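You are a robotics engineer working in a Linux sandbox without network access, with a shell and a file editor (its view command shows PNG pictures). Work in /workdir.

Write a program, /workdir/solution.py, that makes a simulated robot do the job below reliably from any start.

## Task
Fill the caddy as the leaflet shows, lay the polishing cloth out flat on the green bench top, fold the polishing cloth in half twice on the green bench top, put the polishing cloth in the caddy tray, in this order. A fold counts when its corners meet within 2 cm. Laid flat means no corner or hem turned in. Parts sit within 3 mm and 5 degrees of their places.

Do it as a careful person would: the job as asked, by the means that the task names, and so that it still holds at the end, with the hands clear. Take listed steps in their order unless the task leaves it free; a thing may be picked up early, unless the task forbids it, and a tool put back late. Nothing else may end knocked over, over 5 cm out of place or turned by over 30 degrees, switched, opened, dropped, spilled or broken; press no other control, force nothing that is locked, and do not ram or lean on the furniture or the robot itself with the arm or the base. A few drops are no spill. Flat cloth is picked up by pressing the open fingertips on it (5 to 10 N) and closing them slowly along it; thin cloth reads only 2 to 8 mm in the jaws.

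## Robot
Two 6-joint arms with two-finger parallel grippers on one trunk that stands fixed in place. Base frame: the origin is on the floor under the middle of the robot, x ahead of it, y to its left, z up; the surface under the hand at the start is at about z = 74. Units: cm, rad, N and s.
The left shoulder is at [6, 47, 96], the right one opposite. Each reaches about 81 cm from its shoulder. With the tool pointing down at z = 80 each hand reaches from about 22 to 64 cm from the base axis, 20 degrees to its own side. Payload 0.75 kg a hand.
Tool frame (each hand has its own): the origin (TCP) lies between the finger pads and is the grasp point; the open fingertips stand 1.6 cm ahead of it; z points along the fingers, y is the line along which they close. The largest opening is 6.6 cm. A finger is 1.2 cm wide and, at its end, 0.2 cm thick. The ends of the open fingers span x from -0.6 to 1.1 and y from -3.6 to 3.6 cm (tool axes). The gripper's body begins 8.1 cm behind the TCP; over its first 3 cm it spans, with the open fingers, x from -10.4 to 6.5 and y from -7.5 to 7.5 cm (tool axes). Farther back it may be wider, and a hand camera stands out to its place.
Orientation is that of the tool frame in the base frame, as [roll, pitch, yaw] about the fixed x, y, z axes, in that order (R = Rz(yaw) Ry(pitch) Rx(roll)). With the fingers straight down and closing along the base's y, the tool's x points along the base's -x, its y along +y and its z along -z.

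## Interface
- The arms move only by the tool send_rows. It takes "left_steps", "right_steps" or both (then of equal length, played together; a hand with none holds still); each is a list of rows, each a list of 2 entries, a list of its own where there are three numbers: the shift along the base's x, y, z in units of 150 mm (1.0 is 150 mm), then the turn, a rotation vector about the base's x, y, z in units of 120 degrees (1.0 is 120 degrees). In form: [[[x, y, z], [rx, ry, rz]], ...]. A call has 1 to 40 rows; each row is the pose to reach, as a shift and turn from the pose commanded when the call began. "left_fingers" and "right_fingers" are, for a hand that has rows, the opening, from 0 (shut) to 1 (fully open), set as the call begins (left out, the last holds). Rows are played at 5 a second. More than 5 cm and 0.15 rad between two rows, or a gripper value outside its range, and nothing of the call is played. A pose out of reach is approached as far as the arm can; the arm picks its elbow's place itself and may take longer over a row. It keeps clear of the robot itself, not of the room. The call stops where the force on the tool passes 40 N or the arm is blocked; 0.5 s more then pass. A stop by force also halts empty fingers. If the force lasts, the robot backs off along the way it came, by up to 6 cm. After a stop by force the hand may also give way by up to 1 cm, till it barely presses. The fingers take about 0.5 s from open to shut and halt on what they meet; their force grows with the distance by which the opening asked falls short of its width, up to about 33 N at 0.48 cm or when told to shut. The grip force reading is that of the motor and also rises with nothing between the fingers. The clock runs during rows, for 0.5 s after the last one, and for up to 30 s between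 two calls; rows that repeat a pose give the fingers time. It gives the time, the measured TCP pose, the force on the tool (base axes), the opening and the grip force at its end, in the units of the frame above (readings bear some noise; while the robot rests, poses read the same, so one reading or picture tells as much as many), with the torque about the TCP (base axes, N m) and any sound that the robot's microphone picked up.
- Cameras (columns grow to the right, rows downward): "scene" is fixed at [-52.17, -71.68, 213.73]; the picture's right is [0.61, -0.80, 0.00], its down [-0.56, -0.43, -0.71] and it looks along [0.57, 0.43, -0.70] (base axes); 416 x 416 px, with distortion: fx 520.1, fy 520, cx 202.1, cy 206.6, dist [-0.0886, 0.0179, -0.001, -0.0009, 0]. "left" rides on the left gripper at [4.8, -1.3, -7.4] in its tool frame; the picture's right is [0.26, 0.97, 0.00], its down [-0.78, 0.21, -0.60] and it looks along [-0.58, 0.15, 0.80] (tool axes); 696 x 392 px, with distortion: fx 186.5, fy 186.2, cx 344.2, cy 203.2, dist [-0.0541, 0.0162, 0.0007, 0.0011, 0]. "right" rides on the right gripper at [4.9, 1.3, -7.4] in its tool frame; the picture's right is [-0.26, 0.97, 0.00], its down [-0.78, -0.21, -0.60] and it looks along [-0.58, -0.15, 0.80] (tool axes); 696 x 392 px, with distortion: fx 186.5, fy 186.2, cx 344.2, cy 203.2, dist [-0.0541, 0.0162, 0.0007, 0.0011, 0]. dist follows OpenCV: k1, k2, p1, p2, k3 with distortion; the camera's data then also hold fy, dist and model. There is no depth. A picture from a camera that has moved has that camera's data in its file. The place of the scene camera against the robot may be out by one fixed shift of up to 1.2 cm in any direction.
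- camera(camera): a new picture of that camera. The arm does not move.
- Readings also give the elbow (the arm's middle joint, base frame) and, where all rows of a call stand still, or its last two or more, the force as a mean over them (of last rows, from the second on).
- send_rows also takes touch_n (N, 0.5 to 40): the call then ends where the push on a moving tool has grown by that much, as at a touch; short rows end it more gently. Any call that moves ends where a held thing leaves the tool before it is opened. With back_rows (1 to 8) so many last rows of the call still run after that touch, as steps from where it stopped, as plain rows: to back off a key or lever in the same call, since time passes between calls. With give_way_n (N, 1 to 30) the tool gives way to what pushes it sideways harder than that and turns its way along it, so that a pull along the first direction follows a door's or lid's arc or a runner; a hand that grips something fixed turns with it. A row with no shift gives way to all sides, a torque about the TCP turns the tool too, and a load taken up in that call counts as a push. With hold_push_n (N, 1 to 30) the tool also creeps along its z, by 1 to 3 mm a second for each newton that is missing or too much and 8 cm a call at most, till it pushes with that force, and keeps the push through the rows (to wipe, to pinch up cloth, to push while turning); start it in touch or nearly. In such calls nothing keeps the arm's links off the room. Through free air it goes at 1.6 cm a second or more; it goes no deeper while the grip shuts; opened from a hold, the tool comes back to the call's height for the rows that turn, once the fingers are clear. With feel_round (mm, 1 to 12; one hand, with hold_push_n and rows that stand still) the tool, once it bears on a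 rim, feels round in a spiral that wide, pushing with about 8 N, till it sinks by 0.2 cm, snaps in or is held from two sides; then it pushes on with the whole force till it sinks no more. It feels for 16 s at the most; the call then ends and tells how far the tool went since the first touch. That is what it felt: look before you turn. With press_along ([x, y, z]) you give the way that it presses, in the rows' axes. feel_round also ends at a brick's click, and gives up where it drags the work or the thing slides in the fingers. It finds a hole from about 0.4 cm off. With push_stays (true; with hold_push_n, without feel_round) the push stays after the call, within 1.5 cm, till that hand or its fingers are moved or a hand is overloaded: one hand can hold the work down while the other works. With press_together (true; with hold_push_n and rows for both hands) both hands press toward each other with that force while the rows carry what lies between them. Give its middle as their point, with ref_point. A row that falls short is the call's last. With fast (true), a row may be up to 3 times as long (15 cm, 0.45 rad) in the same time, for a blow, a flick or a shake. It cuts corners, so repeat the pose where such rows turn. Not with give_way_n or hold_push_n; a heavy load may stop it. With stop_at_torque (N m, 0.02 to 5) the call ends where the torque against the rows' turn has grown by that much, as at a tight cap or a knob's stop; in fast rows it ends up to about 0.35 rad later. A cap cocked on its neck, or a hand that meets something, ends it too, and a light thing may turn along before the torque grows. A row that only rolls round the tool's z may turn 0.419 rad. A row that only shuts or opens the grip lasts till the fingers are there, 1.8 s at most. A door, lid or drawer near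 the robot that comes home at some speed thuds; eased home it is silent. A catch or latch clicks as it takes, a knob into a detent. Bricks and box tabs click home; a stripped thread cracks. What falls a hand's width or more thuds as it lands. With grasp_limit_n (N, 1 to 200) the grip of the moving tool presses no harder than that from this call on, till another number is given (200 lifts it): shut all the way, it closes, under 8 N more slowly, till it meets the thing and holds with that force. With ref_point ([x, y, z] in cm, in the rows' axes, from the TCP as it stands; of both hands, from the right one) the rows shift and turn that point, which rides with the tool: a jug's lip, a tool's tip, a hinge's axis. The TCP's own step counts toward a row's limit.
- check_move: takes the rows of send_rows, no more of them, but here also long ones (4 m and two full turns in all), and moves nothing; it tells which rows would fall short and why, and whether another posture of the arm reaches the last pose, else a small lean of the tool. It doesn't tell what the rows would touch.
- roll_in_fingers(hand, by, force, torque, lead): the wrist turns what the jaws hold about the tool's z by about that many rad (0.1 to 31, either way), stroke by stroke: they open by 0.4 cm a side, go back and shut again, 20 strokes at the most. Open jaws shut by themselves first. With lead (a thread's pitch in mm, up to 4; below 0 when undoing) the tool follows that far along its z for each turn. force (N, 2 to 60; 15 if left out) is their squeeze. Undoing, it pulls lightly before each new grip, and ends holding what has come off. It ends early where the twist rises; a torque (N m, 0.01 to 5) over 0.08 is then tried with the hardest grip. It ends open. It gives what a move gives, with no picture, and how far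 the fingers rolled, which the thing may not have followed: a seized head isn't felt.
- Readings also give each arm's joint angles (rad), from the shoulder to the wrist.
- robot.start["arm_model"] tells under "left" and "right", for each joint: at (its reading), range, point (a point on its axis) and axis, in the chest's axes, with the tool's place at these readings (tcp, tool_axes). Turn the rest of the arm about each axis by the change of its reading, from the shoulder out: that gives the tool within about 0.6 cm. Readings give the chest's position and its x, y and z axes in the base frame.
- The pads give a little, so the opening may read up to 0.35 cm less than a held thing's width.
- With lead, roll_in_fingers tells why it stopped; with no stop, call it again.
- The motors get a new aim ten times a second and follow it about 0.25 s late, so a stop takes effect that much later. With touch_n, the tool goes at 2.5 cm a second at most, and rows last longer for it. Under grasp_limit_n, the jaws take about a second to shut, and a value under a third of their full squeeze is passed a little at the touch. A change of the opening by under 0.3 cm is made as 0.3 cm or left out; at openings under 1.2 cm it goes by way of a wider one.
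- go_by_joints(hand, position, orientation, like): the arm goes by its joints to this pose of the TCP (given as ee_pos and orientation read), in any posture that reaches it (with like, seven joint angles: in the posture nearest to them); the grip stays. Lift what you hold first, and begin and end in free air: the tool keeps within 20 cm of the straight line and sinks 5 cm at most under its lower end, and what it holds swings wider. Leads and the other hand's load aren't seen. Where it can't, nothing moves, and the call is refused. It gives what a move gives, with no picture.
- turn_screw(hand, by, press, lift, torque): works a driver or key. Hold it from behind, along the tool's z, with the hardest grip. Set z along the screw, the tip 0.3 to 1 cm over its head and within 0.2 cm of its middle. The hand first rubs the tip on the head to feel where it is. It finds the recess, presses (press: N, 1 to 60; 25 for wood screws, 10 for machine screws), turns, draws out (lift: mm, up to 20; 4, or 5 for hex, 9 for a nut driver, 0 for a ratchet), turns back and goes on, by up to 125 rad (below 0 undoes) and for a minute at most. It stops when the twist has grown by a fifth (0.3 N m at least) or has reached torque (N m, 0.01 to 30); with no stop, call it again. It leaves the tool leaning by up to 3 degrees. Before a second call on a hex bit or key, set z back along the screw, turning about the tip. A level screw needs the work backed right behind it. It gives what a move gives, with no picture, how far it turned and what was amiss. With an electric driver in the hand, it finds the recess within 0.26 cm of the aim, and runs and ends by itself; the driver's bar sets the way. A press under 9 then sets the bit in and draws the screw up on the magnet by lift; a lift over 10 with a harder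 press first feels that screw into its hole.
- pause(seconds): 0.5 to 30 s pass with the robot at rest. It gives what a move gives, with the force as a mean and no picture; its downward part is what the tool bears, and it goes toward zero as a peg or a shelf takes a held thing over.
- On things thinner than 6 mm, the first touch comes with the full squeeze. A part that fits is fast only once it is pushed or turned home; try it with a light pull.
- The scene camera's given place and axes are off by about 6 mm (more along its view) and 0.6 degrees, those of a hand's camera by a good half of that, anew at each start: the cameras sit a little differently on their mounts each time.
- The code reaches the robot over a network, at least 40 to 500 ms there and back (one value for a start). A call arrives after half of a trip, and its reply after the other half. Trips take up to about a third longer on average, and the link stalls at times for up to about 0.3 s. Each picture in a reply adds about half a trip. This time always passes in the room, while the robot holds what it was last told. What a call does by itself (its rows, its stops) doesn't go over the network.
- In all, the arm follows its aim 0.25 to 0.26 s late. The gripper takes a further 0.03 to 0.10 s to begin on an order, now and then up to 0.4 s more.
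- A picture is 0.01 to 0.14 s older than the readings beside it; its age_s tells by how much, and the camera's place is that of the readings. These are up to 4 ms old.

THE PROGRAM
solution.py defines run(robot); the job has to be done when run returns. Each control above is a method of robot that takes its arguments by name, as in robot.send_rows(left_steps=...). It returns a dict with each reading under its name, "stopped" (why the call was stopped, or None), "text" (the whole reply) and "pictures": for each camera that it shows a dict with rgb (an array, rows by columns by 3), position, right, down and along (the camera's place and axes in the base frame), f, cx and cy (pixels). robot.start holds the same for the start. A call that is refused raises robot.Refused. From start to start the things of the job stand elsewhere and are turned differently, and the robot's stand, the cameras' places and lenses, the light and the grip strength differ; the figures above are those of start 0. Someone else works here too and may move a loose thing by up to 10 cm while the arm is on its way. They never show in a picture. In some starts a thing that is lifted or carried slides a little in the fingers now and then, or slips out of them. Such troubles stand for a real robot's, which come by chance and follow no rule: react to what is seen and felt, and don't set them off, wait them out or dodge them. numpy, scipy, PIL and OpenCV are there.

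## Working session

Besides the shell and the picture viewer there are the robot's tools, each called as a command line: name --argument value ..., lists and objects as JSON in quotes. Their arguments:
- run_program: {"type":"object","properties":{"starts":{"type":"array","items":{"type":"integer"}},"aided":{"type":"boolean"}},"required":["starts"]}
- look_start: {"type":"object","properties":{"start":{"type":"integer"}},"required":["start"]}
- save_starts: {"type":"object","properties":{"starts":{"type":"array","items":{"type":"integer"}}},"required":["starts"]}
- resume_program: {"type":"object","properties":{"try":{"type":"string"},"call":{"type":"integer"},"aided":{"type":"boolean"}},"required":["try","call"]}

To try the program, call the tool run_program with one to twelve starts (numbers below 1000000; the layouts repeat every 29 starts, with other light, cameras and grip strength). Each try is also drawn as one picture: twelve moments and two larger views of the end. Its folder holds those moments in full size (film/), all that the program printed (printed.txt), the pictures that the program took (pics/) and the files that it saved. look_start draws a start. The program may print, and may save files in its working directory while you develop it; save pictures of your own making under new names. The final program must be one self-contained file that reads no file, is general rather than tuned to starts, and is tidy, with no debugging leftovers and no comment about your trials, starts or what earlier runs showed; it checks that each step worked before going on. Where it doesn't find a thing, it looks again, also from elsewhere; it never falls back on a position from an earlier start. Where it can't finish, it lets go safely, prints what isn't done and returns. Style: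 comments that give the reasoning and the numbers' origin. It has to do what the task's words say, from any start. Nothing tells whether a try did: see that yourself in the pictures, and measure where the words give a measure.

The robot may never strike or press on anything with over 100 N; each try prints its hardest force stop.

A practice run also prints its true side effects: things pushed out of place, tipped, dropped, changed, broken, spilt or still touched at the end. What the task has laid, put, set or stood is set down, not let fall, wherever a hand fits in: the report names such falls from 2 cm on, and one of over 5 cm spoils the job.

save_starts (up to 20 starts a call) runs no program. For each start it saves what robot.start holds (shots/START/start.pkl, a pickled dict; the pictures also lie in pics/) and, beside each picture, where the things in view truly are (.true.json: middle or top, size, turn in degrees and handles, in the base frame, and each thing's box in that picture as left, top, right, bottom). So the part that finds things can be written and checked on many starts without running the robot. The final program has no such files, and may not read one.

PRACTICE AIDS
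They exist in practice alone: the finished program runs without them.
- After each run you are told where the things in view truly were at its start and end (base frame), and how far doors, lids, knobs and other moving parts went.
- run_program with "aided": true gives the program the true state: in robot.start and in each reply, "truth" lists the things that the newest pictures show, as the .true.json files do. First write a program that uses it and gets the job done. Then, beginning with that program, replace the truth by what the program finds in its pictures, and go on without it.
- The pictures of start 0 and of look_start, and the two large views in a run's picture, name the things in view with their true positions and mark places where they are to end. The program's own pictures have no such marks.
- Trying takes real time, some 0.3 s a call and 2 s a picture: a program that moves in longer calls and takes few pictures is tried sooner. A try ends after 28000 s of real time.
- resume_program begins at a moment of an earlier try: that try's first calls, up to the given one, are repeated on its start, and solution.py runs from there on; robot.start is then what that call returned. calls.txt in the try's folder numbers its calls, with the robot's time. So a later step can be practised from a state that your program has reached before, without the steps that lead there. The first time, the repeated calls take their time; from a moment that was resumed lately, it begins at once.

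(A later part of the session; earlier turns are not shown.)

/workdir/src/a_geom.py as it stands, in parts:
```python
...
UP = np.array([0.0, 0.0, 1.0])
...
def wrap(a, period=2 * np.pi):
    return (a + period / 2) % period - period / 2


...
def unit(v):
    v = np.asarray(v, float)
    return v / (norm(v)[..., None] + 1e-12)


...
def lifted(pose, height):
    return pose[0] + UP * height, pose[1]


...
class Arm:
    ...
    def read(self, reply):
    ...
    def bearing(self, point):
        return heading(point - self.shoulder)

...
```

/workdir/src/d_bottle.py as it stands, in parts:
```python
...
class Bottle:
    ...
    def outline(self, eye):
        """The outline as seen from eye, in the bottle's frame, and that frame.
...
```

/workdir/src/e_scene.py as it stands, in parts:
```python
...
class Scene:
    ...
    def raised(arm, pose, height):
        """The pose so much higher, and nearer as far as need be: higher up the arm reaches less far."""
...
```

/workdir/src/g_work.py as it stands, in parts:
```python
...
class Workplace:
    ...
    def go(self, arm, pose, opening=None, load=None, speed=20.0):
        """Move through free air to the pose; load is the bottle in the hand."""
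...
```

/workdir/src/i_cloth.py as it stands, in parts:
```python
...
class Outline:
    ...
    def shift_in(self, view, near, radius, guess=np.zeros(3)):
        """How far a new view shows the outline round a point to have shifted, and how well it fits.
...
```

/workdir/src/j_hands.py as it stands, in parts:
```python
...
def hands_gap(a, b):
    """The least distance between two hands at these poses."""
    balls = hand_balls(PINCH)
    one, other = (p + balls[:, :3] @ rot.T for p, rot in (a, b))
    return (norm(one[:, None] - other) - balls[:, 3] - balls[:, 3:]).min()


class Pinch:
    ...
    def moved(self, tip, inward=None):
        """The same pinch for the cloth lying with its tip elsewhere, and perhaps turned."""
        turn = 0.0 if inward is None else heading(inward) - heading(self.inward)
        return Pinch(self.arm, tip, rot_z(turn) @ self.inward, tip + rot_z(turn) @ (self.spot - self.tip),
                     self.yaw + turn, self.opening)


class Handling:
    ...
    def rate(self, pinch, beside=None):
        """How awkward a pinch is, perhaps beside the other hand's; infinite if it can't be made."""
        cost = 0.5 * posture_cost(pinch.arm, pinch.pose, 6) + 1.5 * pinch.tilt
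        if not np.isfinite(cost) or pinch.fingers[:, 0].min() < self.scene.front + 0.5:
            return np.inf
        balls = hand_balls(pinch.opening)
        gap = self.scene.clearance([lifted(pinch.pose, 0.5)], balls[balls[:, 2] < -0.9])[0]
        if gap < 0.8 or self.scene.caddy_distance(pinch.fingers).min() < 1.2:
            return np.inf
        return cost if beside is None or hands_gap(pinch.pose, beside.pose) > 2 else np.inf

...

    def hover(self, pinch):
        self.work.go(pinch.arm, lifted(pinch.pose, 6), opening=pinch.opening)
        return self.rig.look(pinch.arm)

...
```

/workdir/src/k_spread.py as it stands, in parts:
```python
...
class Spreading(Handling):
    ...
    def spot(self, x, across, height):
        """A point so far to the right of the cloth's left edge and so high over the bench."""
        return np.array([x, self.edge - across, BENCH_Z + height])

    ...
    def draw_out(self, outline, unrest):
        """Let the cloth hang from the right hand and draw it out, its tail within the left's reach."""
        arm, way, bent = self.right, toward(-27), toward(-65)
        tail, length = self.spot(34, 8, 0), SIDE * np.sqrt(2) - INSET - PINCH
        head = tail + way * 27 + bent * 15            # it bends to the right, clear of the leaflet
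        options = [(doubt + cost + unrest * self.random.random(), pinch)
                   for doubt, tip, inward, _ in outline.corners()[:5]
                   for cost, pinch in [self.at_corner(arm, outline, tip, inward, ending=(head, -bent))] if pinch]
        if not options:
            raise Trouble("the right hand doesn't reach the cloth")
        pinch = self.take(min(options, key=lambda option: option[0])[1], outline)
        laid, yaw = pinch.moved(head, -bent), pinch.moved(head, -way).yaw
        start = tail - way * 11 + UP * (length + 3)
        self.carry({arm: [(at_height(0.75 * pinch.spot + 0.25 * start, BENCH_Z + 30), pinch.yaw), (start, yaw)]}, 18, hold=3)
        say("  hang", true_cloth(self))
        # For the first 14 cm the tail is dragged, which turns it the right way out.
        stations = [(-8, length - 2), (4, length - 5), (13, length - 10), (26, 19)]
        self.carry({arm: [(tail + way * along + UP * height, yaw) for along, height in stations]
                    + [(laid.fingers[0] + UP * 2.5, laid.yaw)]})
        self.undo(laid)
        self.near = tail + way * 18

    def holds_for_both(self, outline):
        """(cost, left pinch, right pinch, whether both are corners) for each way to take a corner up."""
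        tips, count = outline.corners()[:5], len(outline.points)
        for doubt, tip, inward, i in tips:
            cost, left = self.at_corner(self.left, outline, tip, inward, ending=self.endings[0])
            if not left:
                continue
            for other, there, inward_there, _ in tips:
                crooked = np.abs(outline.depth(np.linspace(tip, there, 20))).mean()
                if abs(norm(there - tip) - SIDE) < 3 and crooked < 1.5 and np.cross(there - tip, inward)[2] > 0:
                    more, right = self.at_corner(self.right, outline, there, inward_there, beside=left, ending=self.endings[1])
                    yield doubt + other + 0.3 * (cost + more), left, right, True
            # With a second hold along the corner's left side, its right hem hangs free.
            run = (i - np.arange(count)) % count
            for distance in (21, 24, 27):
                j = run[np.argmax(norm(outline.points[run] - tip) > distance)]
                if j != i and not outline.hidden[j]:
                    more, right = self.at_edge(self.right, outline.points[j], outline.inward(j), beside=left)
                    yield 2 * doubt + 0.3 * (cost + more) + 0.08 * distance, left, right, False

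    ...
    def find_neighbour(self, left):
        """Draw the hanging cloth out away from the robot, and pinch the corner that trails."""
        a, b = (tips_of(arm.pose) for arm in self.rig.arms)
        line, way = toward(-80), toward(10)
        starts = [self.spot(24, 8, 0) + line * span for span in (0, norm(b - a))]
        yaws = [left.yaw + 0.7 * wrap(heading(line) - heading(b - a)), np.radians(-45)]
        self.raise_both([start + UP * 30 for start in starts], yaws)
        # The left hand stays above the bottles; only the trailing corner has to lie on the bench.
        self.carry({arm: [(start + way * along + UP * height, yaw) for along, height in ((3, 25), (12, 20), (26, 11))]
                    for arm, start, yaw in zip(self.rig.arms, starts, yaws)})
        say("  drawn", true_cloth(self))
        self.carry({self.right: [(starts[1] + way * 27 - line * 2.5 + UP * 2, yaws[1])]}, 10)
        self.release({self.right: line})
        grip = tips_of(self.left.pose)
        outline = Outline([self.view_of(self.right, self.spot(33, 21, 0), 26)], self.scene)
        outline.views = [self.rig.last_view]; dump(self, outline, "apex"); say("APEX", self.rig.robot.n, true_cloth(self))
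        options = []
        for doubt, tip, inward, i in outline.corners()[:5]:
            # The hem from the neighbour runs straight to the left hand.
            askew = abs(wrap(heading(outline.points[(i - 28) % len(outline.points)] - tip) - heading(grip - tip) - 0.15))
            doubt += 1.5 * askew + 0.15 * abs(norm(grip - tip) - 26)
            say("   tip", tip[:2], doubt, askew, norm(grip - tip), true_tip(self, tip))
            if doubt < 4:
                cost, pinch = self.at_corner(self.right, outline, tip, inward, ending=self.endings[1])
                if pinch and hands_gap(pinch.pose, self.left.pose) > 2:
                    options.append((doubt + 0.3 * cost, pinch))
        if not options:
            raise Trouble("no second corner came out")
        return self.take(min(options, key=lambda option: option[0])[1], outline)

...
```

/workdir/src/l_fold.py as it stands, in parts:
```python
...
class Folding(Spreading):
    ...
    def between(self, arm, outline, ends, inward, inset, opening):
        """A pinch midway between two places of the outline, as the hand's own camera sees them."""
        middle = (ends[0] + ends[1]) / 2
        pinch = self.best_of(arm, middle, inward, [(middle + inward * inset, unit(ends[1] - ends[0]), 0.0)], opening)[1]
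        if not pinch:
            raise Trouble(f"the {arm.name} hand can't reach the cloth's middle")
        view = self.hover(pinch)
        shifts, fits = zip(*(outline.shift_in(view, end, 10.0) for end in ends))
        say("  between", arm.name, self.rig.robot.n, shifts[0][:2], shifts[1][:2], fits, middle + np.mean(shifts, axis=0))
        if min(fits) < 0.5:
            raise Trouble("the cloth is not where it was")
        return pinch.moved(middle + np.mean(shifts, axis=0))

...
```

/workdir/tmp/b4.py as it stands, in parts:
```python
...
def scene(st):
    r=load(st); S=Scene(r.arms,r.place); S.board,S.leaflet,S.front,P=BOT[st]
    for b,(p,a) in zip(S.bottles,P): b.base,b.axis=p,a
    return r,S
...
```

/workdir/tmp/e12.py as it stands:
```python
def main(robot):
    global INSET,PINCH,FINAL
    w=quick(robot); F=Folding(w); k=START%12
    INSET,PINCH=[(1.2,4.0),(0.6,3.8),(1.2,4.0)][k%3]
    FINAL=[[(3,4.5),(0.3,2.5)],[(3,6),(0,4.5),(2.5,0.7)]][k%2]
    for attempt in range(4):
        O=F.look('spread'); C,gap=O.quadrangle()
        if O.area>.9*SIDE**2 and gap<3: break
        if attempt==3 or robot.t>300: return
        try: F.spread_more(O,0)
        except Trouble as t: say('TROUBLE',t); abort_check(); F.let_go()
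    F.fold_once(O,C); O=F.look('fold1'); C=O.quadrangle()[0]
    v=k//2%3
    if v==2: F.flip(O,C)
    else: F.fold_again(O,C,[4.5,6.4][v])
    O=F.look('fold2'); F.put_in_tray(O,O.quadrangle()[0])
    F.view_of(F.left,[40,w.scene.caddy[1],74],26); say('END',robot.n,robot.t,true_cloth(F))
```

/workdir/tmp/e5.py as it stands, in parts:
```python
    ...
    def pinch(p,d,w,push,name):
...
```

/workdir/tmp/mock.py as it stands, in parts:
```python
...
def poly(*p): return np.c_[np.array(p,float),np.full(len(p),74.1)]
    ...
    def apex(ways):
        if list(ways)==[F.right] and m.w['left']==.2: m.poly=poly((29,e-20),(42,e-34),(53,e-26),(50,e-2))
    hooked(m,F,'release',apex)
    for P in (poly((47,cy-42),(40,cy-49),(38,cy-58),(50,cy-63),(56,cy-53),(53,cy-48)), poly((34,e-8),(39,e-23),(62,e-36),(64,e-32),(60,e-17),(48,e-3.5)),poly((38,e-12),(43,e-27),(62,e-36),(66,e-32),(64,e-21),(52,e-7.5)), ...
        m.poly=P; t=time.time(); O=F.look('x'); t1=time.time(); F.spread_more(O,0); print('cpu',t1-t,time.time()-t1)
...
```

```bash
cd /workdir && python3 - <<'E'
p='src/k_spread.py'; s=open(p).read()
s=s.replace("tail, length = self.spot(34, 8, 0)","tail, length = self.spot(32, 4, 0)")
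s=s.replace("head = tail + way * 27 + bent * 15 ","head = tail + way * 30 + bent * 12 ")
s=s.replace("start = tail - way * 11 +","start = tail - way * 10 +").replace("[(-8, length - 2), (4, length - 5), (13, length - 10), (26, 19)]","[(-7, length - 2), (4, length - 5), (13, length - 10), (27, 18)]")
s=s.replace("For the first 14 cm","For the first 9 cm")
s=s.replace("for distance in (21, 24, 27):","for distance in (25, 28, 31, 34):").replace("+ 0.08 * distance, left","+ 1.8 + 0.1 * abs(distance - 29), left")
s=s.replace("[start + UP * 30 for start in starts]","[start + UP * 27 for start in starts]").replace("((3, 25), (12, 20), (26, 11))","((2, 21), (11, 16), (22, 11))")
s=s.replace("starts[1] + way * 27 - line","starts[1] + way * 29 - line").replace("self.spot(33, 21, 0), 26)","self.spot(37, 24, 0), 26)")
open(p,'w').write(s)
p='src/l_fold.py'; s=open(p).read()
s=s.replace("outline.shift_in(view, end, 10.0)","outline.shift_in(view, end, 13.0)").replace("view = self.hover(pinch)","view = self.hover(pinch, 8)")
open(p,'w').write(s)
p='src/j_hands.py'; s=open(p).read()
s=s.replace('''    def hover(self, pinch):
        self.work.go(pinch.arm, lifted(pinch.pose, 6), opening''','''    def hover(self, pinch, height=6):
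        self.work.go(pinch.arm, self.scene.raised(pinch.arm, pinch.pose, height), opening''')
open(p,'w').write(s)
p='tmp/mock.py'; s=open(p).read()
s=s.replace("poly((34,e-8),(39,e-23),(62,e-36),(64,e-32),(60,e-17),(48,e-3.5)),poly((38,e-12),(43,e-27),(62,e-36),(66,e-32),(64,e-21),(52,e-7.5))","poly((32,e-4),(37,e-19),(60,e-32),(64,e-29),(61,e-15),(46,e+.5)),poly((36,e-8),(41,e-23),(60,e-32),(65,e-29),(64,e-19),(50,e-3.5))").replace("poly((29,e-20),(42,e-34),(53,e-26),(50,e-2))","poly((34,e-25),(50,e-38),(57,e-30),(48,e-2))")
open(p,'w').write(s)
E
python3 tmp/mock.py 14 29 2>&1 | cut -c1-150 | sed 's/ T\[\[.*//' | grep -v "pressed\|  shut\|  up\|undone\|^  laid\|^  placed\|^  drawn\|cpu"
```

```text
===== 14
LOOK x 4 9.9 1 0.24 [15.56, 19.31, 15.14, 13.03] 1.899999976158142
 options []
  hover right 6 [0.0, 0.2] 0.949999988079071 yaw [17.0, 0.0, 0.0] c3 [-0.0, 0.0]
  hang
LOOK x 20 46.9 1 0.59 [33.61, 23.24, 42.91, 13.21] 7.869999885559082
 options [[3.5, False], [3.8, False], [3.9, False], [5.6, False], [5.7, False], [5.9, False], [5.9, False]]
  hover left 22 [0.2, 0.0] 0.9599999785423279 yaw [-95.0, 12.0, 23.0] c0 [0.2, 0.1]
  MOCK hands -0.3 [ 56.47 -14.95  87.82]
  MOCK hands -1.0 [ 57.09 -14.9   85.86]
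  MOCK hands -1.0 [ 57.64 -14.9   83.89]
  MOCK hands -1.2 [ 57.97 -14.92  82.57]
  MOCK hands -0.5 [ 58.13 -14.93  81.91]
  MOCK hands -0.5 [ 58.13 -14.93  81.91]
  MOCK hands -0.5 [ 58.13 -14.93  81.91]
  hover right 30 [0.0, -0.2] 0.949999988079071 yaw [-203.0, 20.0, 23.0] c3 [-5.3, 16.3]
  MOCK hands 0.0 [ 58.13 -14.96  81.12]
  hang [-134.0, -45.0] 21.41
APEX 43
   tip [49.96, -39.08] 2.88 0.62 35.87 c1 [-0.0, -0.1]
   tip [34.01, -26.11] 0.88 0.17 26.32 c0 [0.0, -0.1]
  hover right 45 [0.0, 0.0] 0.9599999785423279 yaw [-78.0, 0.0, 0.0] c0 [0.0, -0.1]
  hang [-112.0, -45.0] 25.43
LOOK x 61 144.2 2 0.51 [30.57, 21.15, 35.0, 14.97] 6.230000019073486
 options [[4.1, False], [4.2, False], [4.3, False], [4.3, False], [6.1, False], [6.5, False]]
  hover left 63 [0.2, -0.2] 0.9599999785423279 yaw [-71.0, 24.0, 46.0] c0 [0.2, -0.1]
  MOCK hands 0.6 [ 60.99 -20.62  87.99]
  MOCK hands 0.3 [ 61.23 -20.31  86.48]
  MOCK hands -0.5 [ 61.43 -20.02  84.97]
  MOCK hands 0.0 [ 61.59 -19.74  83.44]
  MOCK hands 0.9 [ 61.67 -19.57  82.42]
  hover right 71 [0.0, -0.2] 0.9599999785423279 yaw [-205.0, 24.0, 23.0] c3 [-2.5, 11.7]
  hang [-107.0, -45.0] 22.24
APEX 84
   tip [49.96, -39.08] 2.88 0.62 35.87 c1 [-0.0, -0.1]
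   tip [34.01, -26.11] 0.88 0.17 26.32 c0 [0.0, -0.1]
  hover right 86 [0.0, 0.0] 0.9599999785423279 yaw [-78.0, 0.0, 0.0] c0 [0.0, -0.1]
  hang [-89.0, -45.0] 27.01
LOOK x 104 245.6 3 0.96 [31.04, 31.33, 31.13, 30.66] 3.9800000190734863
 options [[0.7, True], [3.5, False]]
  hover left 106 [0.0, -0.2] 0.9700000286102295 yaw [44.0, 0.0, -0.0] c0 [0.0, -0.1]
  hover right 114 [0.0, 0.0] 0.9900000095367432 yaw [-45.0, 0.0, 0.0] c1 [0.0, 0.0]
  hang [45.0, -45.0] 24.15
LOOK f 132 307.1 3 1.02 [31.6, 31.58, 31.6, 31.73] 0.30000001192092896
  between left 134 [0.0, 0.0] [-0.2, 0.0] [0.9900000095367432, 0.9800000190734863] [42.7, -0.94, 74.1]
  between right 136 [0.0, 0.2] [0.0, 0.2] [0.9800000190734863, 0.949999988079071] [42.8, -32.4, 74.1]
  hang [90.0, 90.0] 28.66
LOOK 1 149 345.1 1 0.52 [15.93, 31.6, 15.96, 31.79] 0.28999999165534973
  between right 151 [1.6, -0.2] [0.2, 0.0] [0.8799999952316284, 0.9399999976158142] [38.08, -16.85, 74.1]
  hang
  hang
  hover right 165 [0.0, 0.2] 0.949999988079071 yaw [0.0, 0.0, 0.0] c2 [-7.8, 0.1]
  end 172 [-0.2, -0.2] 0.9399999976158142
LOOK 2 178 403.4 1 0.26 [16.01, 16.0, 15.94, 16.12] 0.28999999165534973
  hover left 181 [0.0, 0.0] 0.9300000071525574 yaw [-90.0, 12.0, 0.0] c0 [-0.1, -8.0]
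  over tray
436.6999999999999
LOOK 2 194 445.3 1 0.26 [15.91, 16.02, 15.87, 16.24] 0.23000000417232513
  hover left 197 [0.2, 0.0] 0.949999988079071 yaw [90.0, 20.0, -0.0] c0 [0.1, -8.0]
  over tray
478.7999999999998
===== 29
LOOK x 4 9.9 1 0.24 [15.46, 19.29, 15.23, 13.06] 1.9700000286102295
 options []
  hover right 6 [0.0, -0.2] 0.9700000286102295 yaw [-179.0, 0.0, 0.0] c0 [0.0, -0.1]
  hang
LOOK x 20 49.9 1 0.59 [32.28, 22.89, 43.29, 13.55] 7.579999923706055
 options [[3.8, False], [5.5, False], [5.5, False], [5.7, False], [6.4, False]]
  hover left 22 [0.0, 0.0] 0.949999988079071 yaw [62.0, 0.0, -0.0] c0 [-0.1, 0.1]
  hover right 30 [0.0, -0.6] 0.9700000286102295 yaw [259.0, 24.0, 337.0] c3 [-1.8, 8.6]
  hang [27.0, -45.0] 26.24
APEX 42
   tip [49.99, -35.1] 2.8 0.61 35.89 c1 [-0.0, -0.1]
   tip [33.91, -22.0] 0.78 0.19 26.27 c0 [-0.1, 0.0]
  hover right 44 [0.2, 0.0] 0.9700000286102295 yaw [-81.0, 0.0, 0.0] c0 [0.1, 0.0]
  hang [45.0, -45.0] 24.15
LOOK x 60 142.7 2 0.51 [29.32, 22.19, 36.65, 14.32] 7.130000114440918
 options [[4.0, False], [4.4, False], [5.6, False], [6.0, False]]
  hover left 62 [0.0, 0.0] 0.9599999785423279 yaw [86.0, 16.0, 23.0] c0 [-0.1, 0.1]
  hover right 70 [0.0, 0.2] 0.949999988079071 yaw [73.0, 24.0, 337.0] c3 [-0.2, 3.3]
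  hang [56.0, -45.0] 26.17
APEX 82
   tip [49.99, -35.1] 2.8 0.61 35.89 c1 [-0.0, -0.1]
   tip [33.91, -22.0] 0.78 0.19 26.27 c0 [-0.1, 0.0]
  hover right 84 [0.2, 0.0] 0.9700000286102295 yaw [-81.0, 0.0, 0.0] c0 [0.1, 0.0]
  hang [68.0, -45.0] 25.53
LOOK x 102 238.4 3 0.96 [31.03, 31.27, 31.11, 30.63] 3.9700000286102295
 options [[0.7, True], [3.9, False]]
  hover left 104 [0.0, 0.0] 0.949999988079071 yaw [42.0, 0.0, -0.0] c0 [0.0, 0.3]
  hover right 112 [0.0, 0.0] 0.9900000095367432 yaw [-45.0, 0.0, 0.0] c1 [0.0, 0.0]
  hang [45.0, -45.0] 24.15
LOOK f 130 299.5 3 1.02 [31.6, 31.59, 31.58, 31.68] 0.30000001192092896
  between left 132 [0.0, 0.0] [-0.2, -0.2] [0.9800000190734863, 0.949999988079071] [42.7, 2.93, 74.1]
  between right 134 [0.0, 0.2] [0.0, 0.2] [0.9800000190734863, 0.949999988079071] [42.79, -28.4, 74.1]
  hang [90.0, 90.0] 28.53
LOOK 1 147 337.1 1 0.52 [15.76, 31.79, 15.95, 31.76] 0.2800000011920929
  between right 149 [1.8, -0.2] [0.2, 0.0] [0.8799999952316284, 0.949999988079071] [38.15, -12.81, 74.1]
  hang
  hang
  hover right 163 [0.0, 0.2] 0.9399999976158142 yaw [0.0, 0.0, 0.0] c2 [-7.8, 0.1]
  end 170 [0.0, -0.2] 0.9800000190734863
LOOK 2 176 395.4 1 0.27 [15.97, 16.03, 15.99, 16.28] 0.20999999344348907
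  hover left 179 [0.2, -0.2] 0.9200000166893005 yaw [-90.0, 0.0, -0.0] c1 [0.1, 7.9]
  over tray
429.69999999999993
LOOK 2 192 438.3 1 0.26 [15.89, 16.13, 15.82, 16.0] 0.28999999165534973
  hover left 195 [0.0, 0.0] 0.9399999976158142 yaw [90.0, 8.0, 0.0] c0 [-0.1, -7.9]
  over tray
472.7999999999999
```

```bash
cd /workdir && python3 - <<'E'
p='src/l_fold.py'; s=open(p).read()
s=s.replace('''        return pinch.moved(middle + np.mean(shifts, axis=0))''','''        line = unit(ends[1] - ends[0])
        aside = outline.shift_in(view, middle, 6.0)[0] @ inward if inset else 0.0
        return pinch.moved(middle + line * (np.mean(shifts, axis=0) @ line) + inward * aside)''')
open(p,'w').write(s)
p='src/j_hands.py'; s=open(p).read()
s=s.replace("6) + 1.5 * pinch.tilt\n","6) + 1.5 * pinch.tilt\n        cost += 0.15 * abs(wrap(pinch.yaw - pinch.arm.bearing(pinch.spot)))\n")
s=s.replace("return cost if beside is None or hands_gap(pinch.pose, beside.pose) > 2 else np.inf","""if beside and min(hands_gap(lifted(pinch.pose, up), beside.pose) for up in (-2, 2)) < 3:
            return np.inf
        return cost""")
open(p,'w').write(s)
E
python3 tmp/mock.py 14 19 2>&1 | cut -c1-110 | sed 's/ T\[\[.*//' | grep "MOCK\|options\|hover\|rror\|line"; cat tmp/x.py tmp/e12.py > tmp/e.py; ./build.sh tmp/e.py
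```

```text
 options []
  hover right 6 [0.0, 0.2] 0.949999988079071 yaw [17.0, 0.0, 0.0] c3 [-0.0, 0.0]
 options [[3.7, False], [4.0, False], [5.8, False], [5.9, False], [6.0, False], [6.1, False]]
  hover left 22 [0.2, 0.0] 0.9599999785423279 yaw [-72.0, 8.0, 46.0] c0 [0.2, 0.1]
  MOCK hands 0.8 [ 58.24 -15.08  83.37]
  MOCK hands 0.8 [ 58.56 -15.12  82.08]
  MOCK hands 0.8 [ 58.56 -15.12  82.08]
  MOCK hands 0.8 [ 58.56 -15.12  82.08]
  hover right 30 [0.0, -0.4] 0.949999988079071 yaw [-23.0, 20.0, 23.0] c3 [-5.3, 16.1]
  MOCK hands 0.7 [ 58.56 -15.17  81.29]
  MOCK hands 0.5 [ 58.56 -15.29  79.72]
  MOCK hands 0.9 [38.5  -5.62 81.56]
  MOCK hands 0.4 [38.2  -5.71 83.62]
  MOCK hands 0.7 [37.69 -5.8  86.12]
  hover right 44 [0.0, 0.0] 0.9700000286102295 yaw [79.0, 0.0, -23.0] c0 [0.0, -0.1]
 options [[4.3, False], [4.5, False], [6.2, False], [6.6, False]]
  hover left 62 [0.2, -0.2] 0.9599999785423279 yaw [-71.0, 24.0, 46.0] c0 [0.2, -0.1]
  hover right 70 [-0.2, 0.2] 0.949999988079071 yaw [74.0, 24.0, 337.0] c3 [-1.0, 8.2]
  hover right 84 [0.0, 0.0] 0.9700000286102295 yaw [79.0, 0.0, -23.0] c0 [0.0, -0.1]
 options [[1.1, True], [3.8, False]]
  hover left 104 [0.0, -0.2] 0.9700000286102295 yaw [-113.0, 0.0, 23.0] c0 [0.0, -0.1]
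  hover right 112 [0.0, 0.0] 0.9900000095367432 yaw [-45.0, 0.0, 0.0] c1 [0.0, 0.0]
  hover right 163 [0.0, 0.2] 0.949999988079071 yaw [0.0, 0.0, 0.0] c2 [-7.8, 0.1]
  hover left 179 [0.0, 0.0] 0.9300000071525574 yaw [-90.0, 12.0, 0.0] c0 [-0.1, -8.0]
  hover left 195 [0.2, -0.2] 0.9599999785423279 yaw [-67.0, 16.0, 23.0] c1 [0.1, 7.8]
 options []
  hover right 6 [0.0, 0.2] 0.949999988079071 yaw [20.0, 0.0, 0.0] c3 [0.2, 0.0]
 options [[4.1, False], [5.7, False], [5.7, False], [5.9, False], [6.1, False]]
  hover left 22 [0.0, 0.0] 0.949999988079071 yaw [-95.0, 0.0, 23.0] c0 [-0.1, 0.1]
  hover right 30 [-0.2, 0.4] 0.9700000286102295 yaw [79.0, 28.0, 337.0] c3 [-2.0, 9.6]
  MOCK hands 0.7 [ 36.72 -21.87  87.5 ]
  MOCK hands 0.8 [ 36.93 -21.85  84.65]
  hover right 44 [0.2, 0.0] 0.9599999785423279 yaw [76.0, 0.0, -23.0] c0 [0.1, 0.0]
  MOCK hands 1.0 [ 31.97 -25.92  78.35]
  MOCK hands 1.0 [ 31.61 -25.93  78.1 ]
  MOCK hands 1.0 [ 31.61 -25.93  78.1 ]
  MOCK hands 1.0 [31.63  0.37 77.72]
  MOCK hands 1.0 [31.39  0.37 76.2 ]
  MOCK hands 1.0 [31.39  0.37 76.2 ]
  MOCK hands 1.0 [ 31.35 -25.93  76.45]
  MOCK hands 1.0 [ 31.31 -25.93  76.2 ]
  MOCK hands 1.0 [ 31.31 -25.93  76.2 ]
  MOCK hands 1.0 [31.39  0.37 76.2 ]
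  MOCK hands 1.0 [31.39  0.37 76.2 ]
  MOCK hands 1.0 [31.39  0.37 76.2 ]
  MOCK hands 1.0 [31.39  0.37 76.2 ]
  MOCK hands 1.0 [31.39  0.37 76.2 ]
  MOCK hands 1.0 [31.39  0.37 76.2 ]
  MOCK hands 1.0 [ 31.31 -25.93  76.2 ]
  MOCK hands 1.0 [ 31.31 -25.93  76.2 ]
  MOCK hands 1.0 [ 31.31 -25.93  76.2 ]
  MOCK hands 1.0 [ 31.31 -25.93  76.2 ]
  MOCK hands 1.0 [ 31.31 -25.93  76.2 ]
  MOCK hands 1.0 [ 31.31 -25.93  76.2 ]
  MOCK gap right 1.0 [ 29.   -26.87  76.2 ]
  MOCK gap right 1.0 [ 29.   -26.87  76.2 ]
  MOCK gap right 1.0 [ 29.   -26.87  76.2 ]
 options [[4.2, False], [4.6, False], [5.8, False], [6.2, False]]
  hover left 62 [0.0, 0.0] 0.9599999785423279 yaw [-71.0, 16.0, 46.0] c0 [-0.1, 0.1]
  hover right 70 [0.0, 0.2] 0.949999988079071 yaw [73.0, 24.0, 337.0] c3 [-0.2, 3.3]
  MOCK hands 0.8 [ 36.36 -22.03  90.33]
  MOCK hands 0.2 [ 36.72 -21.87  87.5 ]
  MOCK hands 0.6 [ 36.93 -21.85  84.65]
  hover right 84 [0.2, 0.0] 0.9599999785423279 yaw [76.0, 0.0, -23.0] c0 [0.1, 0.0]
  MOCK gap right 1.0 [ 29.   -26.87  76.2 ]
  MOCK gap right 1.0 [ 29.   -26.87  76.2 ]
  MOCK gap right 1.0 [ 29.   -26.87  76.2 ]
 options [[1.1, True], [4.2, False]]
  hover left 104 [0.0, 0.0] 0.949999988079071 yaw [-115.0, 0.0, 23.0] c0 [0.0, 0.3]
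  hover right 112 [0.0, 0.0] 0.9900000095367432 yaw [-45.0, 0.0, 0.0] c1 [0.0, 0.0]
  hover right 163 [0.0, 0.2] 0.9399999976158142 yaw [0.0, 0.0, 0.0] c2 [-7.8, 0.1]
  hover left 179 [0.2, -0.2] 0.9200000166893005 yaw [-90.0, 0.0, 0.0] c1 [0.1, 7.9]
  hover left 195 [0.0, 0.0] 0.9399999976158142 yaw [-90.0, 8.0, 0.0] c0 [-0.1, -7.9]
```

run_program --starts '[420,421,422,423,424,425,426,427,428,429,430,431]' --aided true

```text
start 420: the program ran to its end; ended at 294 s after 112 calls; force stops 0; side effects: none; picture: runs/016_start420/film.png
truly, at the start (base frame, cm): lemon oil bottle middle [52.3, 31.4, 78.2], turned 3.0 degrees; paste wax jar middle [32.5, 49.8, 75.9], turned 3.0 degrees; nut lubricant stick middle [62.1, 32.7, 78.0], turned -24.0 degrees; lacquer gloss bottle middle [34.1, 34.8, 80.7], turned -109.0 degrees; string cleaner bottle middle [62.9, 37.6, 78.5], turned -167.0 degrees; polishing cloth middle [44.8, -34.4, 76.2], its own corners [[36.6, -30.1, 74.1], [36.8, -40.2, 75.0], [49.5, -31.6, 74.1], [47.5, -21.3, 74.1]], 22% lying open; green bench top top [64.8, -1.5, 74.0], turned 90.0 degrees; caddy tray top [40.3, 19.0, 74.6], turned -90.0 degrees; brown work board middle [45.3, 38.5, 74.6], turned -90.0 degrees; care caddy middle [44.3, 19.0, 75.6], turned -90.0 degrees
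truly, at the end (base frame, cm): lemon oil bottle middle [52.3, 31.4, 78.2], turned 3.0 degrees; paste wax jar middle [32.5, 49.8, 75.9], turned 3.0 degrees; nut lubricant stick middle [62.1, 32.7, 78.0], turned -24.0 degrees; lacquer gloss bottle middle [34.1, 34.8, 80.7], turned -109.0 degrees; string cleaner bottle middle [62.9, 37.6, 78.5], turned -167.0 degrees; polishing cloth middle [36.2, -11.4, 74.8], its own corners [[35.0, -11.7, 74.1], [41.1, -0.5, 74.4], [27.1, -27.5, 74.1], [52.7, -19.5, 75.4]], 45% lying open; green bench top top [64.8, -1.5, 74.0], turned 90.0 degrees; caddy tray top [40.3, 19.0, 74.6], turned -90.0 degrees; brown work board middle [45.3, 38.5, 74.6], turned -90.0 degrees

start 421: the program ran to its end; ended at 223 s after 87 calls; force stops 0; side effects: none; picture: runs/016_start421/film.png
truly, at the start (base frame, cm): lemon oil bottle middle [30.6, 33.6, 77.4], turned -176.0 degrees; paste wax jar middle [52.6, 36.1, 78.2], turned -54.0 degrees; nut lubricant stick middle [62.7, 40.2, 78.0], turned 134.0 degrees; lacquer gloss bottle middle [30.5, 41.1, 80.7], turned 25.0 degrees; string cleaner bottle middle [55.1, 41.7, 79.7], turned -77.0 degrees; polishing cloth middle [49.7, -32.3, 75.8], its own corners [[45.0, -25.9, 74.1], [38.8, -31.9, 74.9], [57.6, -36.2, 74.1], [54.8, -21.9, 74.1]], 26% lying open; green bench top top [64.8, -1.5, 74.0], turned 90.0 degrees; caddy tray top [40.3, 19.0, 74.6], turned -90.0 degrees; care caddy middle [44.3, 19.0, 75.6], turned -90.0 degrees; brown work board middle [45.3, 38.5, 74.6], turned -90.0 degrees; caddy leaflet middle [77.5, 14.8, 87.3], turned -85.0 degrees
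truly, at the end (base frame, cm): lemon oil bottle middle [30.6, 33.6, 77.4], turned -176.0 degrees; paste wax jar middle [52.6, 36.1, 78.2], turned -54.0 degrees; lacquer gloss bottle middle [30.5, 41.1, 80.7], turned 25.0 degrees; polishing cloth middle [50.0, -6.9, 74.9], its own corners [[43.0, -17.8, 74.1], [64.8, -21.3, 74.1], [50.4, -12.1, 74.1], [36.9, 5.7, 74.1]], 62% lying open; green bench top top [64.8, -1.5, 74.0], turned 90.0 degrees; caddy tray top [40.3, 19.0, 74.6], turned -90.0 degrees; brown work board middle [45.3, 38.5, 74.6], turned -90.0 degrees

start 422: the program ran to its end; ended at 215 s after 86 calls; force stops 0; side effects: none; picture: runs/016_start422/film.png
truly, at the start (base frame, cm): lemon oil bottle middle [66.2, 45.0, 78.1], turned 133.0 degrees; paste wax jar middle [33.6, 51.1, 78.2], turned -131.0 degrees; nut lubricant stick middle [57.0, 42.4, 77.4], turned 66.0 degrees; lacquer gloss bottle middle [46.2, 55.4, 79.5], turned -179.0 degrees; string cleaner bottle middle [26.0, 45.0, 75.2], turned -177.0 degrees; polishing cloth middle [49.0, -20.6, 76.0], its own corners [[43.7, -15.6, 74.1], [40.2, -24.2, 74.4], [56.5, -25.1, 74.1], [51.1, -9.0, 74.1]], 22% lying open; green bench top top [64.8, 8.5, 74.0], turned 90.0 degrees; caddy tray top [40.3, 29.0, 74.6], turned -90.0 degrees; brown work board middle [45.3, 48.5, 74.6], turned -90.0 degrees; care caddy middle [44.3, 29.0, 75.6], turned -90.0 degrees
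truly, at the end (base frame, cm): lemon oil bottle middle [66.2, 45.0, 78.1], turned 133.0 degrees; paste wax jar middle [33.6, 51.1, 78.2], turned -131.0 degrees; nut lubricant stick middle [57.0, 42.4, 77.4], turned 66.0 degrees; lacquer gloss bottle middle [46.2, 55.4, 79.5], turned -179.0 degrees; string cleaner bottle middle [26.0, 45.0, 75.2], turned -177.0 degrees; polishing cloth middle [51.0, -13.9, 75.3], its own corners [[32.9, -5.8, 74.6], [55.0, -12.8, 74.8], [68.8, -17.6, 74.1], [51.5, -11.4, 74.1]], 35% lying open; green bench top top [64.8, 8.5, 74.0], turned 90.0 degrees; caddy tray top [40.3, 29.0, 74.6], turned -90.0 degrees; brown work board middle [45.3, 48.5, 74.6], turned -90.0 degrees; care caddy middle [44.3, 29.0, 75.6], turned -90.0 degrees

start 423: the program ran to its end; ended at 190 s after 75 calls; force stops 0; side effects: none; picture: runs/016_start423/film.png
truly, at the start (base frame, cm): lemon oil bottle middle [59.2, 34.7, 79.9], turned -45.0 degrees; paste wax jar middle [29.9, 49.6, 75.9], turned 180.0 degrees; nut lubricant stick middle [34.5, 34.0, 79.2], turned 35.0 degrees; lacquer gloss bottle middle [56.7, 39.8, 80.7], turned -90.0 degrees; string cleaner bottle middle [58.7, 49.0, 75.2], turned 1.0 degrees; polishing cloth middle [45.3, -31.5, 75.9], its own corners [[37.4, -28.4, 74.1], [37.4, -37.7, 74.3], [55.7, -30.3, 74.1], [43.9, -19.8, 74.1]], 27% lying open; green bench top top [64.8, -1.5, 74.0], turned 90.0 degrees; caddy tray top [40.3, 19.0, 74.6], turned -90.0 degrees; care caddy middle [44.3, 19.0, 75.6], turned -90.0 degrees; brown work board middle [45.3, 38.5, 74.6], turned -90.0 degrees; caddy leaflet middle [77.4, 12.8, 87.3], turned -96.0 degrees
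truly, at the end (base frame, cm): lemon oil bottle middle [59.2, 34.7, 79.9], turned -45.0 degrees; paste wax jar middle [29.9, 49.6, 75.9], turned 180.0 degrees; nut lubricant stick middle [34.5, 34.0, 79.2], turned 35.0 degrees; lacquer gloss bottle middle [56.7, 39.8, 80.7], turned -90.0 degrees; string cleaner bottle middle [58.7, 49.0, 75.2], turned 1.0 degrees; polishing cloth middle [46.5, -12.5, 74.8], its own corners [[62.4, -24.3, 76.0], [50.4, -10.7, 74.1], [24.5, -7.6, 74.8], [50.9, -11.6, 74.1]], 44% lying open; green bench top top [64.8, -1.5, 74.0], turned 90.0 degrees; caddy tray top [40.3, 19.0, 74.6], turned -90.0 degrees; brown work board middle [45.3, 38.5, 74.6], turned -90.0 degrees

start 424: the program ran to its end; ended at 195 s after 83 calls; force stops 0; side effects: none; picture: runs/016_start424/film.png
truly, at the start (base frame, cm): lemon oil bottle middle [50.4, 42.7, 79.9], turned 168.0 degrees; paste wax jar middle [51.6, 35.4, 78.2], turned -148.0 degrees; nut lubricant stick middle [36.6, 48.6, 75.0], turned -3.0 degrees; lacquer gloss bottle middle [57.1, 50.9, 75.6], turned 176.0 degrees; string cleaner bottle middle [66.1, 36.6, 76.6], turned 118.0 degrees; polishing cloth middle [43.0, -33.9, 76.1], its own corners [[38.2, -29.5, 74.1], [34.2, -37.4, 74.4], [49.4, -34.6, 74.1], [48.4, -23.7, 74.1]], 21% lying open; green bench top top [64.8, -1.5, 74.0], turned 90.0 degrees; caddy tray top [40.3, 19.0, 74.6], turned -90.0 degrees; brown work board middle [45.9, 38.4, 74.6], turned -94.0 degrees; care caddy middle [44.3, 19.0, 75.6], turned -90.0 degrees; caddy leaflet middle [78.0, 25.5, 87.3], turned -92.0 degrees
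truly, at the end (base frame, cm): lemon oil bottle middle [50.4, 42.7, 79.9], turned 168.0 degrees; paste wax jar middle [51.6, 35.4, 78.2], turned -148.0 degrees; nut lubricant stick middle [36.6, 48.6, 75.0], turned -3.0 degrees; lacquer gloss bottle middle [57.1, 50.9, 75.6], turned 176.0 degrees; string cleaner bottle middle [66.1, 36.6, 76.6], turned 118.0 degrees; polishing cloth middle [49.7, -10.5, 75.4], its own corners [[56.8, -10.4, 74.1], [36.0, 4.3, 74.1], [46.4, -16.7, 74.5], [64.5, -23.2, 74.1]], 39% lying open; green bench top top [64.8, -1.5, 74.0], turned 90.0 degrees; caddy tray top [40.3, 19.0, 74.6], turned -90.0 degrees; brown work board middle [45.9, 38.4, 74.6], turned -94.0 degrees; care caddy middle [44.3, 19.0, 75.6], turned -90.0 degrees

start 425: the program ran to its end; ended at 251 s after 101 calls; force stops 0; side effects: none; picture: runs/016_start425/film.png
truly, at the start (base frame, cm): lemon oil bottle middle [50.7, 41.4, 79.9], turned 29.0 degrees; paste wax jar middle [56.7, 49.5, 75.9], turned 177.0 degrees; nut lubricant stick middle [44.2, 40.3, 79.2], turned -166.0 degrees; lacquer gloss bottle middle [31.0, 37.5, 80.7], turned 128.0 degrees; string cleaner bottle middle [29.7, 42.9, 79.7], turned -171.0 degrees; polishing cloth middle [47.4, -31.8, 76.2], its own corners [[41.8, -24.8, 75.8], [38.1, -34.8, 74.1], [55.9, -32.7, 74.1], [53.8, -22.2, 74.1]], 23% lying open; green bench top top [64.8, -1.5, 74.0], turned 90.0 degrees; caddy tray top [40.3, 19.0, 74.6], turned -90.0 degrees; care caddy middle [44.3, 19.0, 75.6], turned -90.0 degrees; brown work board middle [45.3, 38.5, 74.6], turned -90.0 degrees
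truly, at the end (base frame, cm): lemon oil bottle middle [50.7, 41.4, 79.9], turned 29.0 degrees; paste wax jar middle [56.7, 49.5, 75.9], turned 177.0 degrees; nut lubricant stick middle [44.2, 40.3, 79.2], turned -166.0 degrees; lacquer gloss bottle middle [31.0, 37.5, 80.7], turned 128.0 degrees; string cleaner bottle middle [29.7, 42.9, 79.7], turned -171.0 degrees; polishing cloth middle [48.2, -10.1, 74.6], its own corners [[30.1, -0.3, 74.1], [53.2, -2.8, 74.1], [63.7, -23.8, 74.5], [36.7, -9.7, 74.6]], 45% lying open; green bench top top [64.8, -1.5, 74.0], turned 90.0 degrees; caddy tray top [40.3, 19.0, 74.6], turned -90.0 degrees; brown work board middle [45.3, 38.5, 74.6], turned -90.0 degrees

start 426: the program ran to its end; ended at 181 s after 74 calls; force stops 0; side effects: none; picture: runs/016_start426/film.png
truly, at the start (base frame, cm): lemon oil bottle middle [66.3, 36.0, 75.4], turned -90.0 degrees; paste wax jar middle [53.3, 29.0, 78.2], turned 95.0 degrees; nut lubricant stick middle [48.0, 39.3, 78.0], turned -63.0 degrees; lacquer gloss bottle middle [60.7, 30.0, 80.7], turned -113.0 degrees; string cleaner bottle middle [37.2, 29.8, 79.7], turned -90.0 degrees; polishing cloth middle [51.7, -36.5, 75.8], its own corners [[45.3, -33.0, 74.1], [44.3, -42.4, 74.7], [57.4, -34.5, 76.9], [52.7, -24.5, 74.1]], 24% lying open; green bench top top [64.8, -6.5, 74.0], turned 90.0 degrees; caddy tray top [40.3, 14.0, 74.6], turned -90.0 degrees; care caddy middle [44.3, 14.0, 75.6], turned -90.0 degrees
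truly, at the end (base frame, cm): lemon oil bottle middle [66.3, 36.0, 75.4], turned -90.0 degrees; paste wax jar middle [53.3, 29.0, 78.2], turned 95.0 degrees; nut lubricant stick middle [48.0, 39.3, 78.0], turned -63.0 degrees; lacquer gloss bottle middle [60.7, 30.0, 80.7], turned -113.0 degrees; string cleaner bottle middle [37.2, 29.8, 79.7], turned -90.0 degrees; polishing cloth middle [49.3, -14.2, 75.0], its own corners [[62.0, -28.6, 74.1], [50.8, -14.6, 74.1], [28.7, -7.9, 74.1], [46.5, -16.7, 74.1]], 42% lying open; green bench top top [64.8, -6.5, 74.0], turned 90.0 degrees; caddy tray top [40.3, 14.0, 74.6], turned -90.0 degrees; brown work board middle [45.3, 33.2, 74.6], turned -90.0 degrees

start 427: the program ran to its end; ended at 259 s after 107 calls; force stops 0; side effects: none; picture: runs/016_start427/film.png
truly, at the start (base frame, cm): lemon oil bottle middle [55.1, 31.9, 78.0], turned -173.0 degrees; paste wax jar middle [27.4, 35.6, 75.9], turned -86.0 degrees; nut lubricant stick middle [55.8, 37.8, 79.2], turned -79.0 degrees; lacquer gloss bottle middle [41.0, 50.7, 75.6], turned 4.0 degrees; string cleaner bottle middle [60.5, 28.7, 75.2], turned 179.0 degrees; polishing cloth middle [47.1, -34.0, 75.9], its own corners [[42.7, -25.7, 74.1], [36.4, -33.1, 75.1], [55.4, -38.6, 74.1], [54.9, -26.2, 74.1]], 25% lying open; green bench top top [64.8, -1.5, 74.0], turned 90.0 degrees; caddy tray top [40.3, 19.0, 74.6], turned -90.0 degrees; brown work board middle [48.0, 37.9, 74.6], turned -87.0 degrees; care caddy middle [44.3, 19.0, 75.6], turned -90.0 degrees; caddy leaflet middle [77.1, 21.7, 87.3], turned -86.0 degrees
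truly, at the end (base frame, cm): lemon oil bottle middle [55.1, 31.9, 78.0], turned -173.0 degrees; paste wax jar middle [27.4, 35.6, 75.9], turned -86.0 degrees; nut lubricant stick middle [55.8, 37.8, 79.2], turned -79.0 degrees; lacquer gloss bottle middle [41.0, 50.7, 75.6], turned 4.0 degrees; polishing cloth middle [40.5, -12.5, 74.5], its own corners [[31.8, 3.7, 74.1], [54.5, 1.9, 74.1], [56.0, -28.2, 74.1], [26.8, -25.0, 74.1]], 79% lying open; green bench top top [64.8, -1.5, 74.0], turned 90.0 degrees; caddy tray top [40.3, 19.0, 74.6], turned -90.0 degrees; brown work board middle [48.0, 37.9, 74.6], turned -87.0 degrees

start 428: the program ran to its end; ended at 202 s after 87 calls; force stops 0; side effects: none; picture: runs/016_start428/film.png
truly, at the start (base frame, cm): lemon oil bottle middle [60.3, 35.5, 79.9], turned 16.0 degrees; paste wax jar middle [47.5, 47.4, 75.9], turned -178.0 degrees; nut lubricant stick middle [55.7, 41.8, 79.2], turned -170.0 degrees; lacquer gloss bottle middle [40.3, 44.4, 79.5], turned -89.0 degrees; string cleaner bottle middle [37.6, 33.9, 79.7], turned -75.0 degrees; polishing cloth middle [53.5, -37.5, 75.8], its own corners [[43.1, -31.9, 74.2], [43.7, -41.4, 74.3], [61.6, -39.1, 74.3], [58.1, -27.5, 74.1]], 25% lying open; green bench top top [64.8, -1.5, 74.0], turned 90.0 degrees; caddy tray top [40.3, 19.0, 74.6], turned -90.0 degrees; care caddy middle [44.3, 19.0, 75.6], turned -90.0 degrees; brown work board middle [44.9, 37.7, 74.6], turned -88.0 degrees
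truly, at the end (base frame, cm): lemon oil bottle middle [60.3, 35.5, 79.9], turned 16.0 degrees; paste wax jar middle [47.5, 47.4, 75.9], turned -178.0 degrees; nut lubricant stick middle [55.7, 41.8, 79.2], turned -170.0 degrees; lacquer gloss bottle middle [40.3, 44.4, 79.5], turned -89.0 degrees; string cleaner bottle middle [37.6, 33.9, 79.7], turned -75.0 degrees; polishing cloth middle [50.1, -7.2, 75.3], its own corners [[62.5, -21.6, 74.1], [48.7, 1.2, 74.6], [36.6, 7.9, 74.1], [48.3, -9.6, 74.1]], 27% lying open; green bench top top [64.8, -1.5, 74.0], turned 90.0 degrees; caddy tray top [40.3, 19.0, 74.6], turned -90.0 degrees; brown work board middle [44.9, 37.7, 74.6], turned -88.0 degrees

start 429: the program ran to its end; ended at 204 s after 74 calls; force stops 0; side effects: none; picture: runs/016_start429/film.png
truly, at the start (base frame, cm): lemon oil bottle middle [41.3, 39.2, 79.9], turned 93.0 degrees; paste wax jar middle [26.1, 48.2, 75.9], turned 35.0 degrees; nut lubricant stick middle [36.6, 42.0, 79.2], turned -139.0 degrees; lacquer gloss bottle middle [51.1, 43.4, 80.7], turned -18.0 degrees; string cleaner bottle middle [32.9, 32.3, 77.7], turned 171.0 degrees; polishing cloth middle [48.3, -35.7, 76.0], its own corners [[44.1, -29.9, 74.1], [39.3, -38.0, 74.9], [55.8, -38.9, 74.1], [53.7, -25.7, 74.1]], 22% lying open; green bench top top [64.8, -1.5, 74.0], turned 90.0 degrees; caddy tray top [40.3, 19.0, 74.6], turned -90.0 degrees; care caddy middle [44.3, 19.0, 75.6], turned -90.0 degrees; brown work board middle [45.3, 38.5, 74.6], turned -90.0 degrees
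truly, at the end (base frame, cm): lemon oil bottle middle [41.3, 39.2, 79.9], turned 93.0 degrees; paste wax jar middle [26.1, 48.2, 75.9], turned 35.0 degrees; nut lubricant stick middle [36.6, 42.0, 79.2], turned -139.0 degrees; lacquer gloss bottle middle [51.1, 43.4, 80.7], turned -18.0 degrees; string cleaner bottle middle [32.9, 32.3, 77.7], turned 171.0 degrees; polishing cloth middle [48.1, -9.8, 75.4], its own corners [[48.6, -12.2, 74.1], [63.4, -21.1, 74.1], [47.5, -4.7, 74.1], [31.8, 0.6, 74.1]], 36% lying open; green bench top top [64.8, -1.5, 74.0], turned 90.0 degrees; caddy tray top [40.3, 19.0, 74.6], turned -90.0 degrees; brown work board middle [45.3, 38.5, 74.6], turned -90.0 degrees

start 430: the program ran to its end; ended at 323 s after 134 calls; force stops 0; side effects: none; picture: runs/016_start430/film.png
truly, at the start (base frame, cm): lemon oil bottle middle [50.6, 33.5, 77.4], turned 7.0 degrees; paste wax jar middle [35.8, 33.9, 78.2], turned 89.0 degrees; nut lubricant stick middle [57.2, 34.8, 79.2], turned -25.0 degrees; lacquer gloss bottle middle [38.0, 45.3, 79.5], turned 73.0 degrees; string cleaner bottle middle [51.4, 42.8, 79.7], turned -150.0 degrees; polishing cloth middle [51.1, -32.6, 75.9], its own corners [[47.8, -25.2, 74.1], [41.0, -32.0, 75.6], [59.1, -37.8, 74.1], [60.1, -25.7, 74.1]], 25% lying open; green bench top top [64.8, -1.5, 74.0], turned 90.0 degrees; caddy tray top [40.3, 19.0, 74.6], turned -90.0 degrees; brown work board middle [45.3, 38.5, 74.6], turned -90.0 degrees; care caddy middle [44.3, 19.0, 75.6], turned -90.0 degrees
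truly, at the end (base frame, cm): lemon oil bottle middle [50.6, 33.5, 77.4], turned 7.0 degrees; paste wax jar middle [35.8, 33.9, 78.2], turned 89.0 degrees; nut lubricant stick middle [57.2, 34.8, 79.2], turned -25.0 degrees; lacquer gloss bottle middle [38.0, 45.3, 79.5], turned 73.0 degrees; string cleaner bottle middle [51.4, 42.8, 79.7], turned -150.0 degrees; polishing cloth middle [35.5, -9.5, 74.7], its own corners [[26.8, -28.6, 74.1], [40.4, -6.0, 74.1], [29.3, -5.9, 75.1], [51.0, -12.0, 74.1]], 47% lying open; green bench top top [64.8, -1.5, 74.0], turned 90.0 degrees; caddy tray top [40.3, 19.0, 74.6], turned -90.0 degrees; brown work board middle [45.3, 38.5, 74.6], turned -90.0 degrees

start 431: the program ran to its end; ended at 363 s after 166 calls; force stops 0; side effects: none; picture: runs/016_start431/film.png
truly, at the start (base frame, cm): lemon oil bottle middle [29.9, 42.6, 79.9], turned -148.0 degrees; paste wax jar middle [52.3, 31.9, 77.7], turned 103.0 degrees; nut lubricant stick middle [58.5, 47.8, 75.0], turned 0.0 degrees; lacquer gloss bottle middle [37.6, 51.6, 75.6], turned 179.0 degrees; string cleaner bottle middle [37.1, 34.7, 79.7], turned -45.0 degrees; polishing cloth middle [47.3, -30.8, 76.1], its own corners [[41.6, -25.3, 74.1], [38.5, -34.7, 75.1], [55.1, -31.9, 74.1], [51.9, -19.8, 74.1]], 23% lying open; green bench top top [64.8, -1.5, 74.0], turned 90.0 degrees; caddy tray top [40.3, 19.0, 74.6], turned -90.0 degrees; care caddy middle [44.3, 19.0, 75.6], turned -90.0 degrees; brown work board middle [45.3, 38.5, 74.6], turned -90.0 degrees
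truly, at the end (base frame, cm): lemon oil bottle middle [29.9, 42.6, 79.9], turned -148.0 degrees; paste wax jar middle [52.3, 31.9, 77.7], turned 103.0 degrees; nut lubricant stick middle [58.5, 47.8, 75.0], turned 0.0 degrees; lacquer gloss bottle middle [37.6, 51.6, 75.6], turned 179.0 degrees; string cleaner bottle middle [37.1, 34.7, 79.7], turned -45.0 degrees; polishing cloth middle [43.1, 16.1, 76.2], its own corners [[48.3, 1.1, 74.1], [41.9, 25.8, 74.7], [44.2, 29.3, 75.1], [43.5, 10.3, 74.7]], 28% lying open; green bench top top [64.8, -1.5, 74.0], turned 90.0 degrees; caddy tray top [40.3, 19.0, 74.6], turned -90.0 degrees; care caddy middle [44.3, 19.0, 75.6], turned -90.0 degrees; folded red t-shirt middle [46.2, -64.4, 76.9], turned -89.0 degrees; folded red t-shirt middle [47.9, -63.9, 74.9], turned -91.0 degrees; brown work board middle [45.3, 38.5, 74.6], turned -90.0 degrees; caddy leaflet middle [79.2, 20.1, 87.3], turned -84.0 degrees
```

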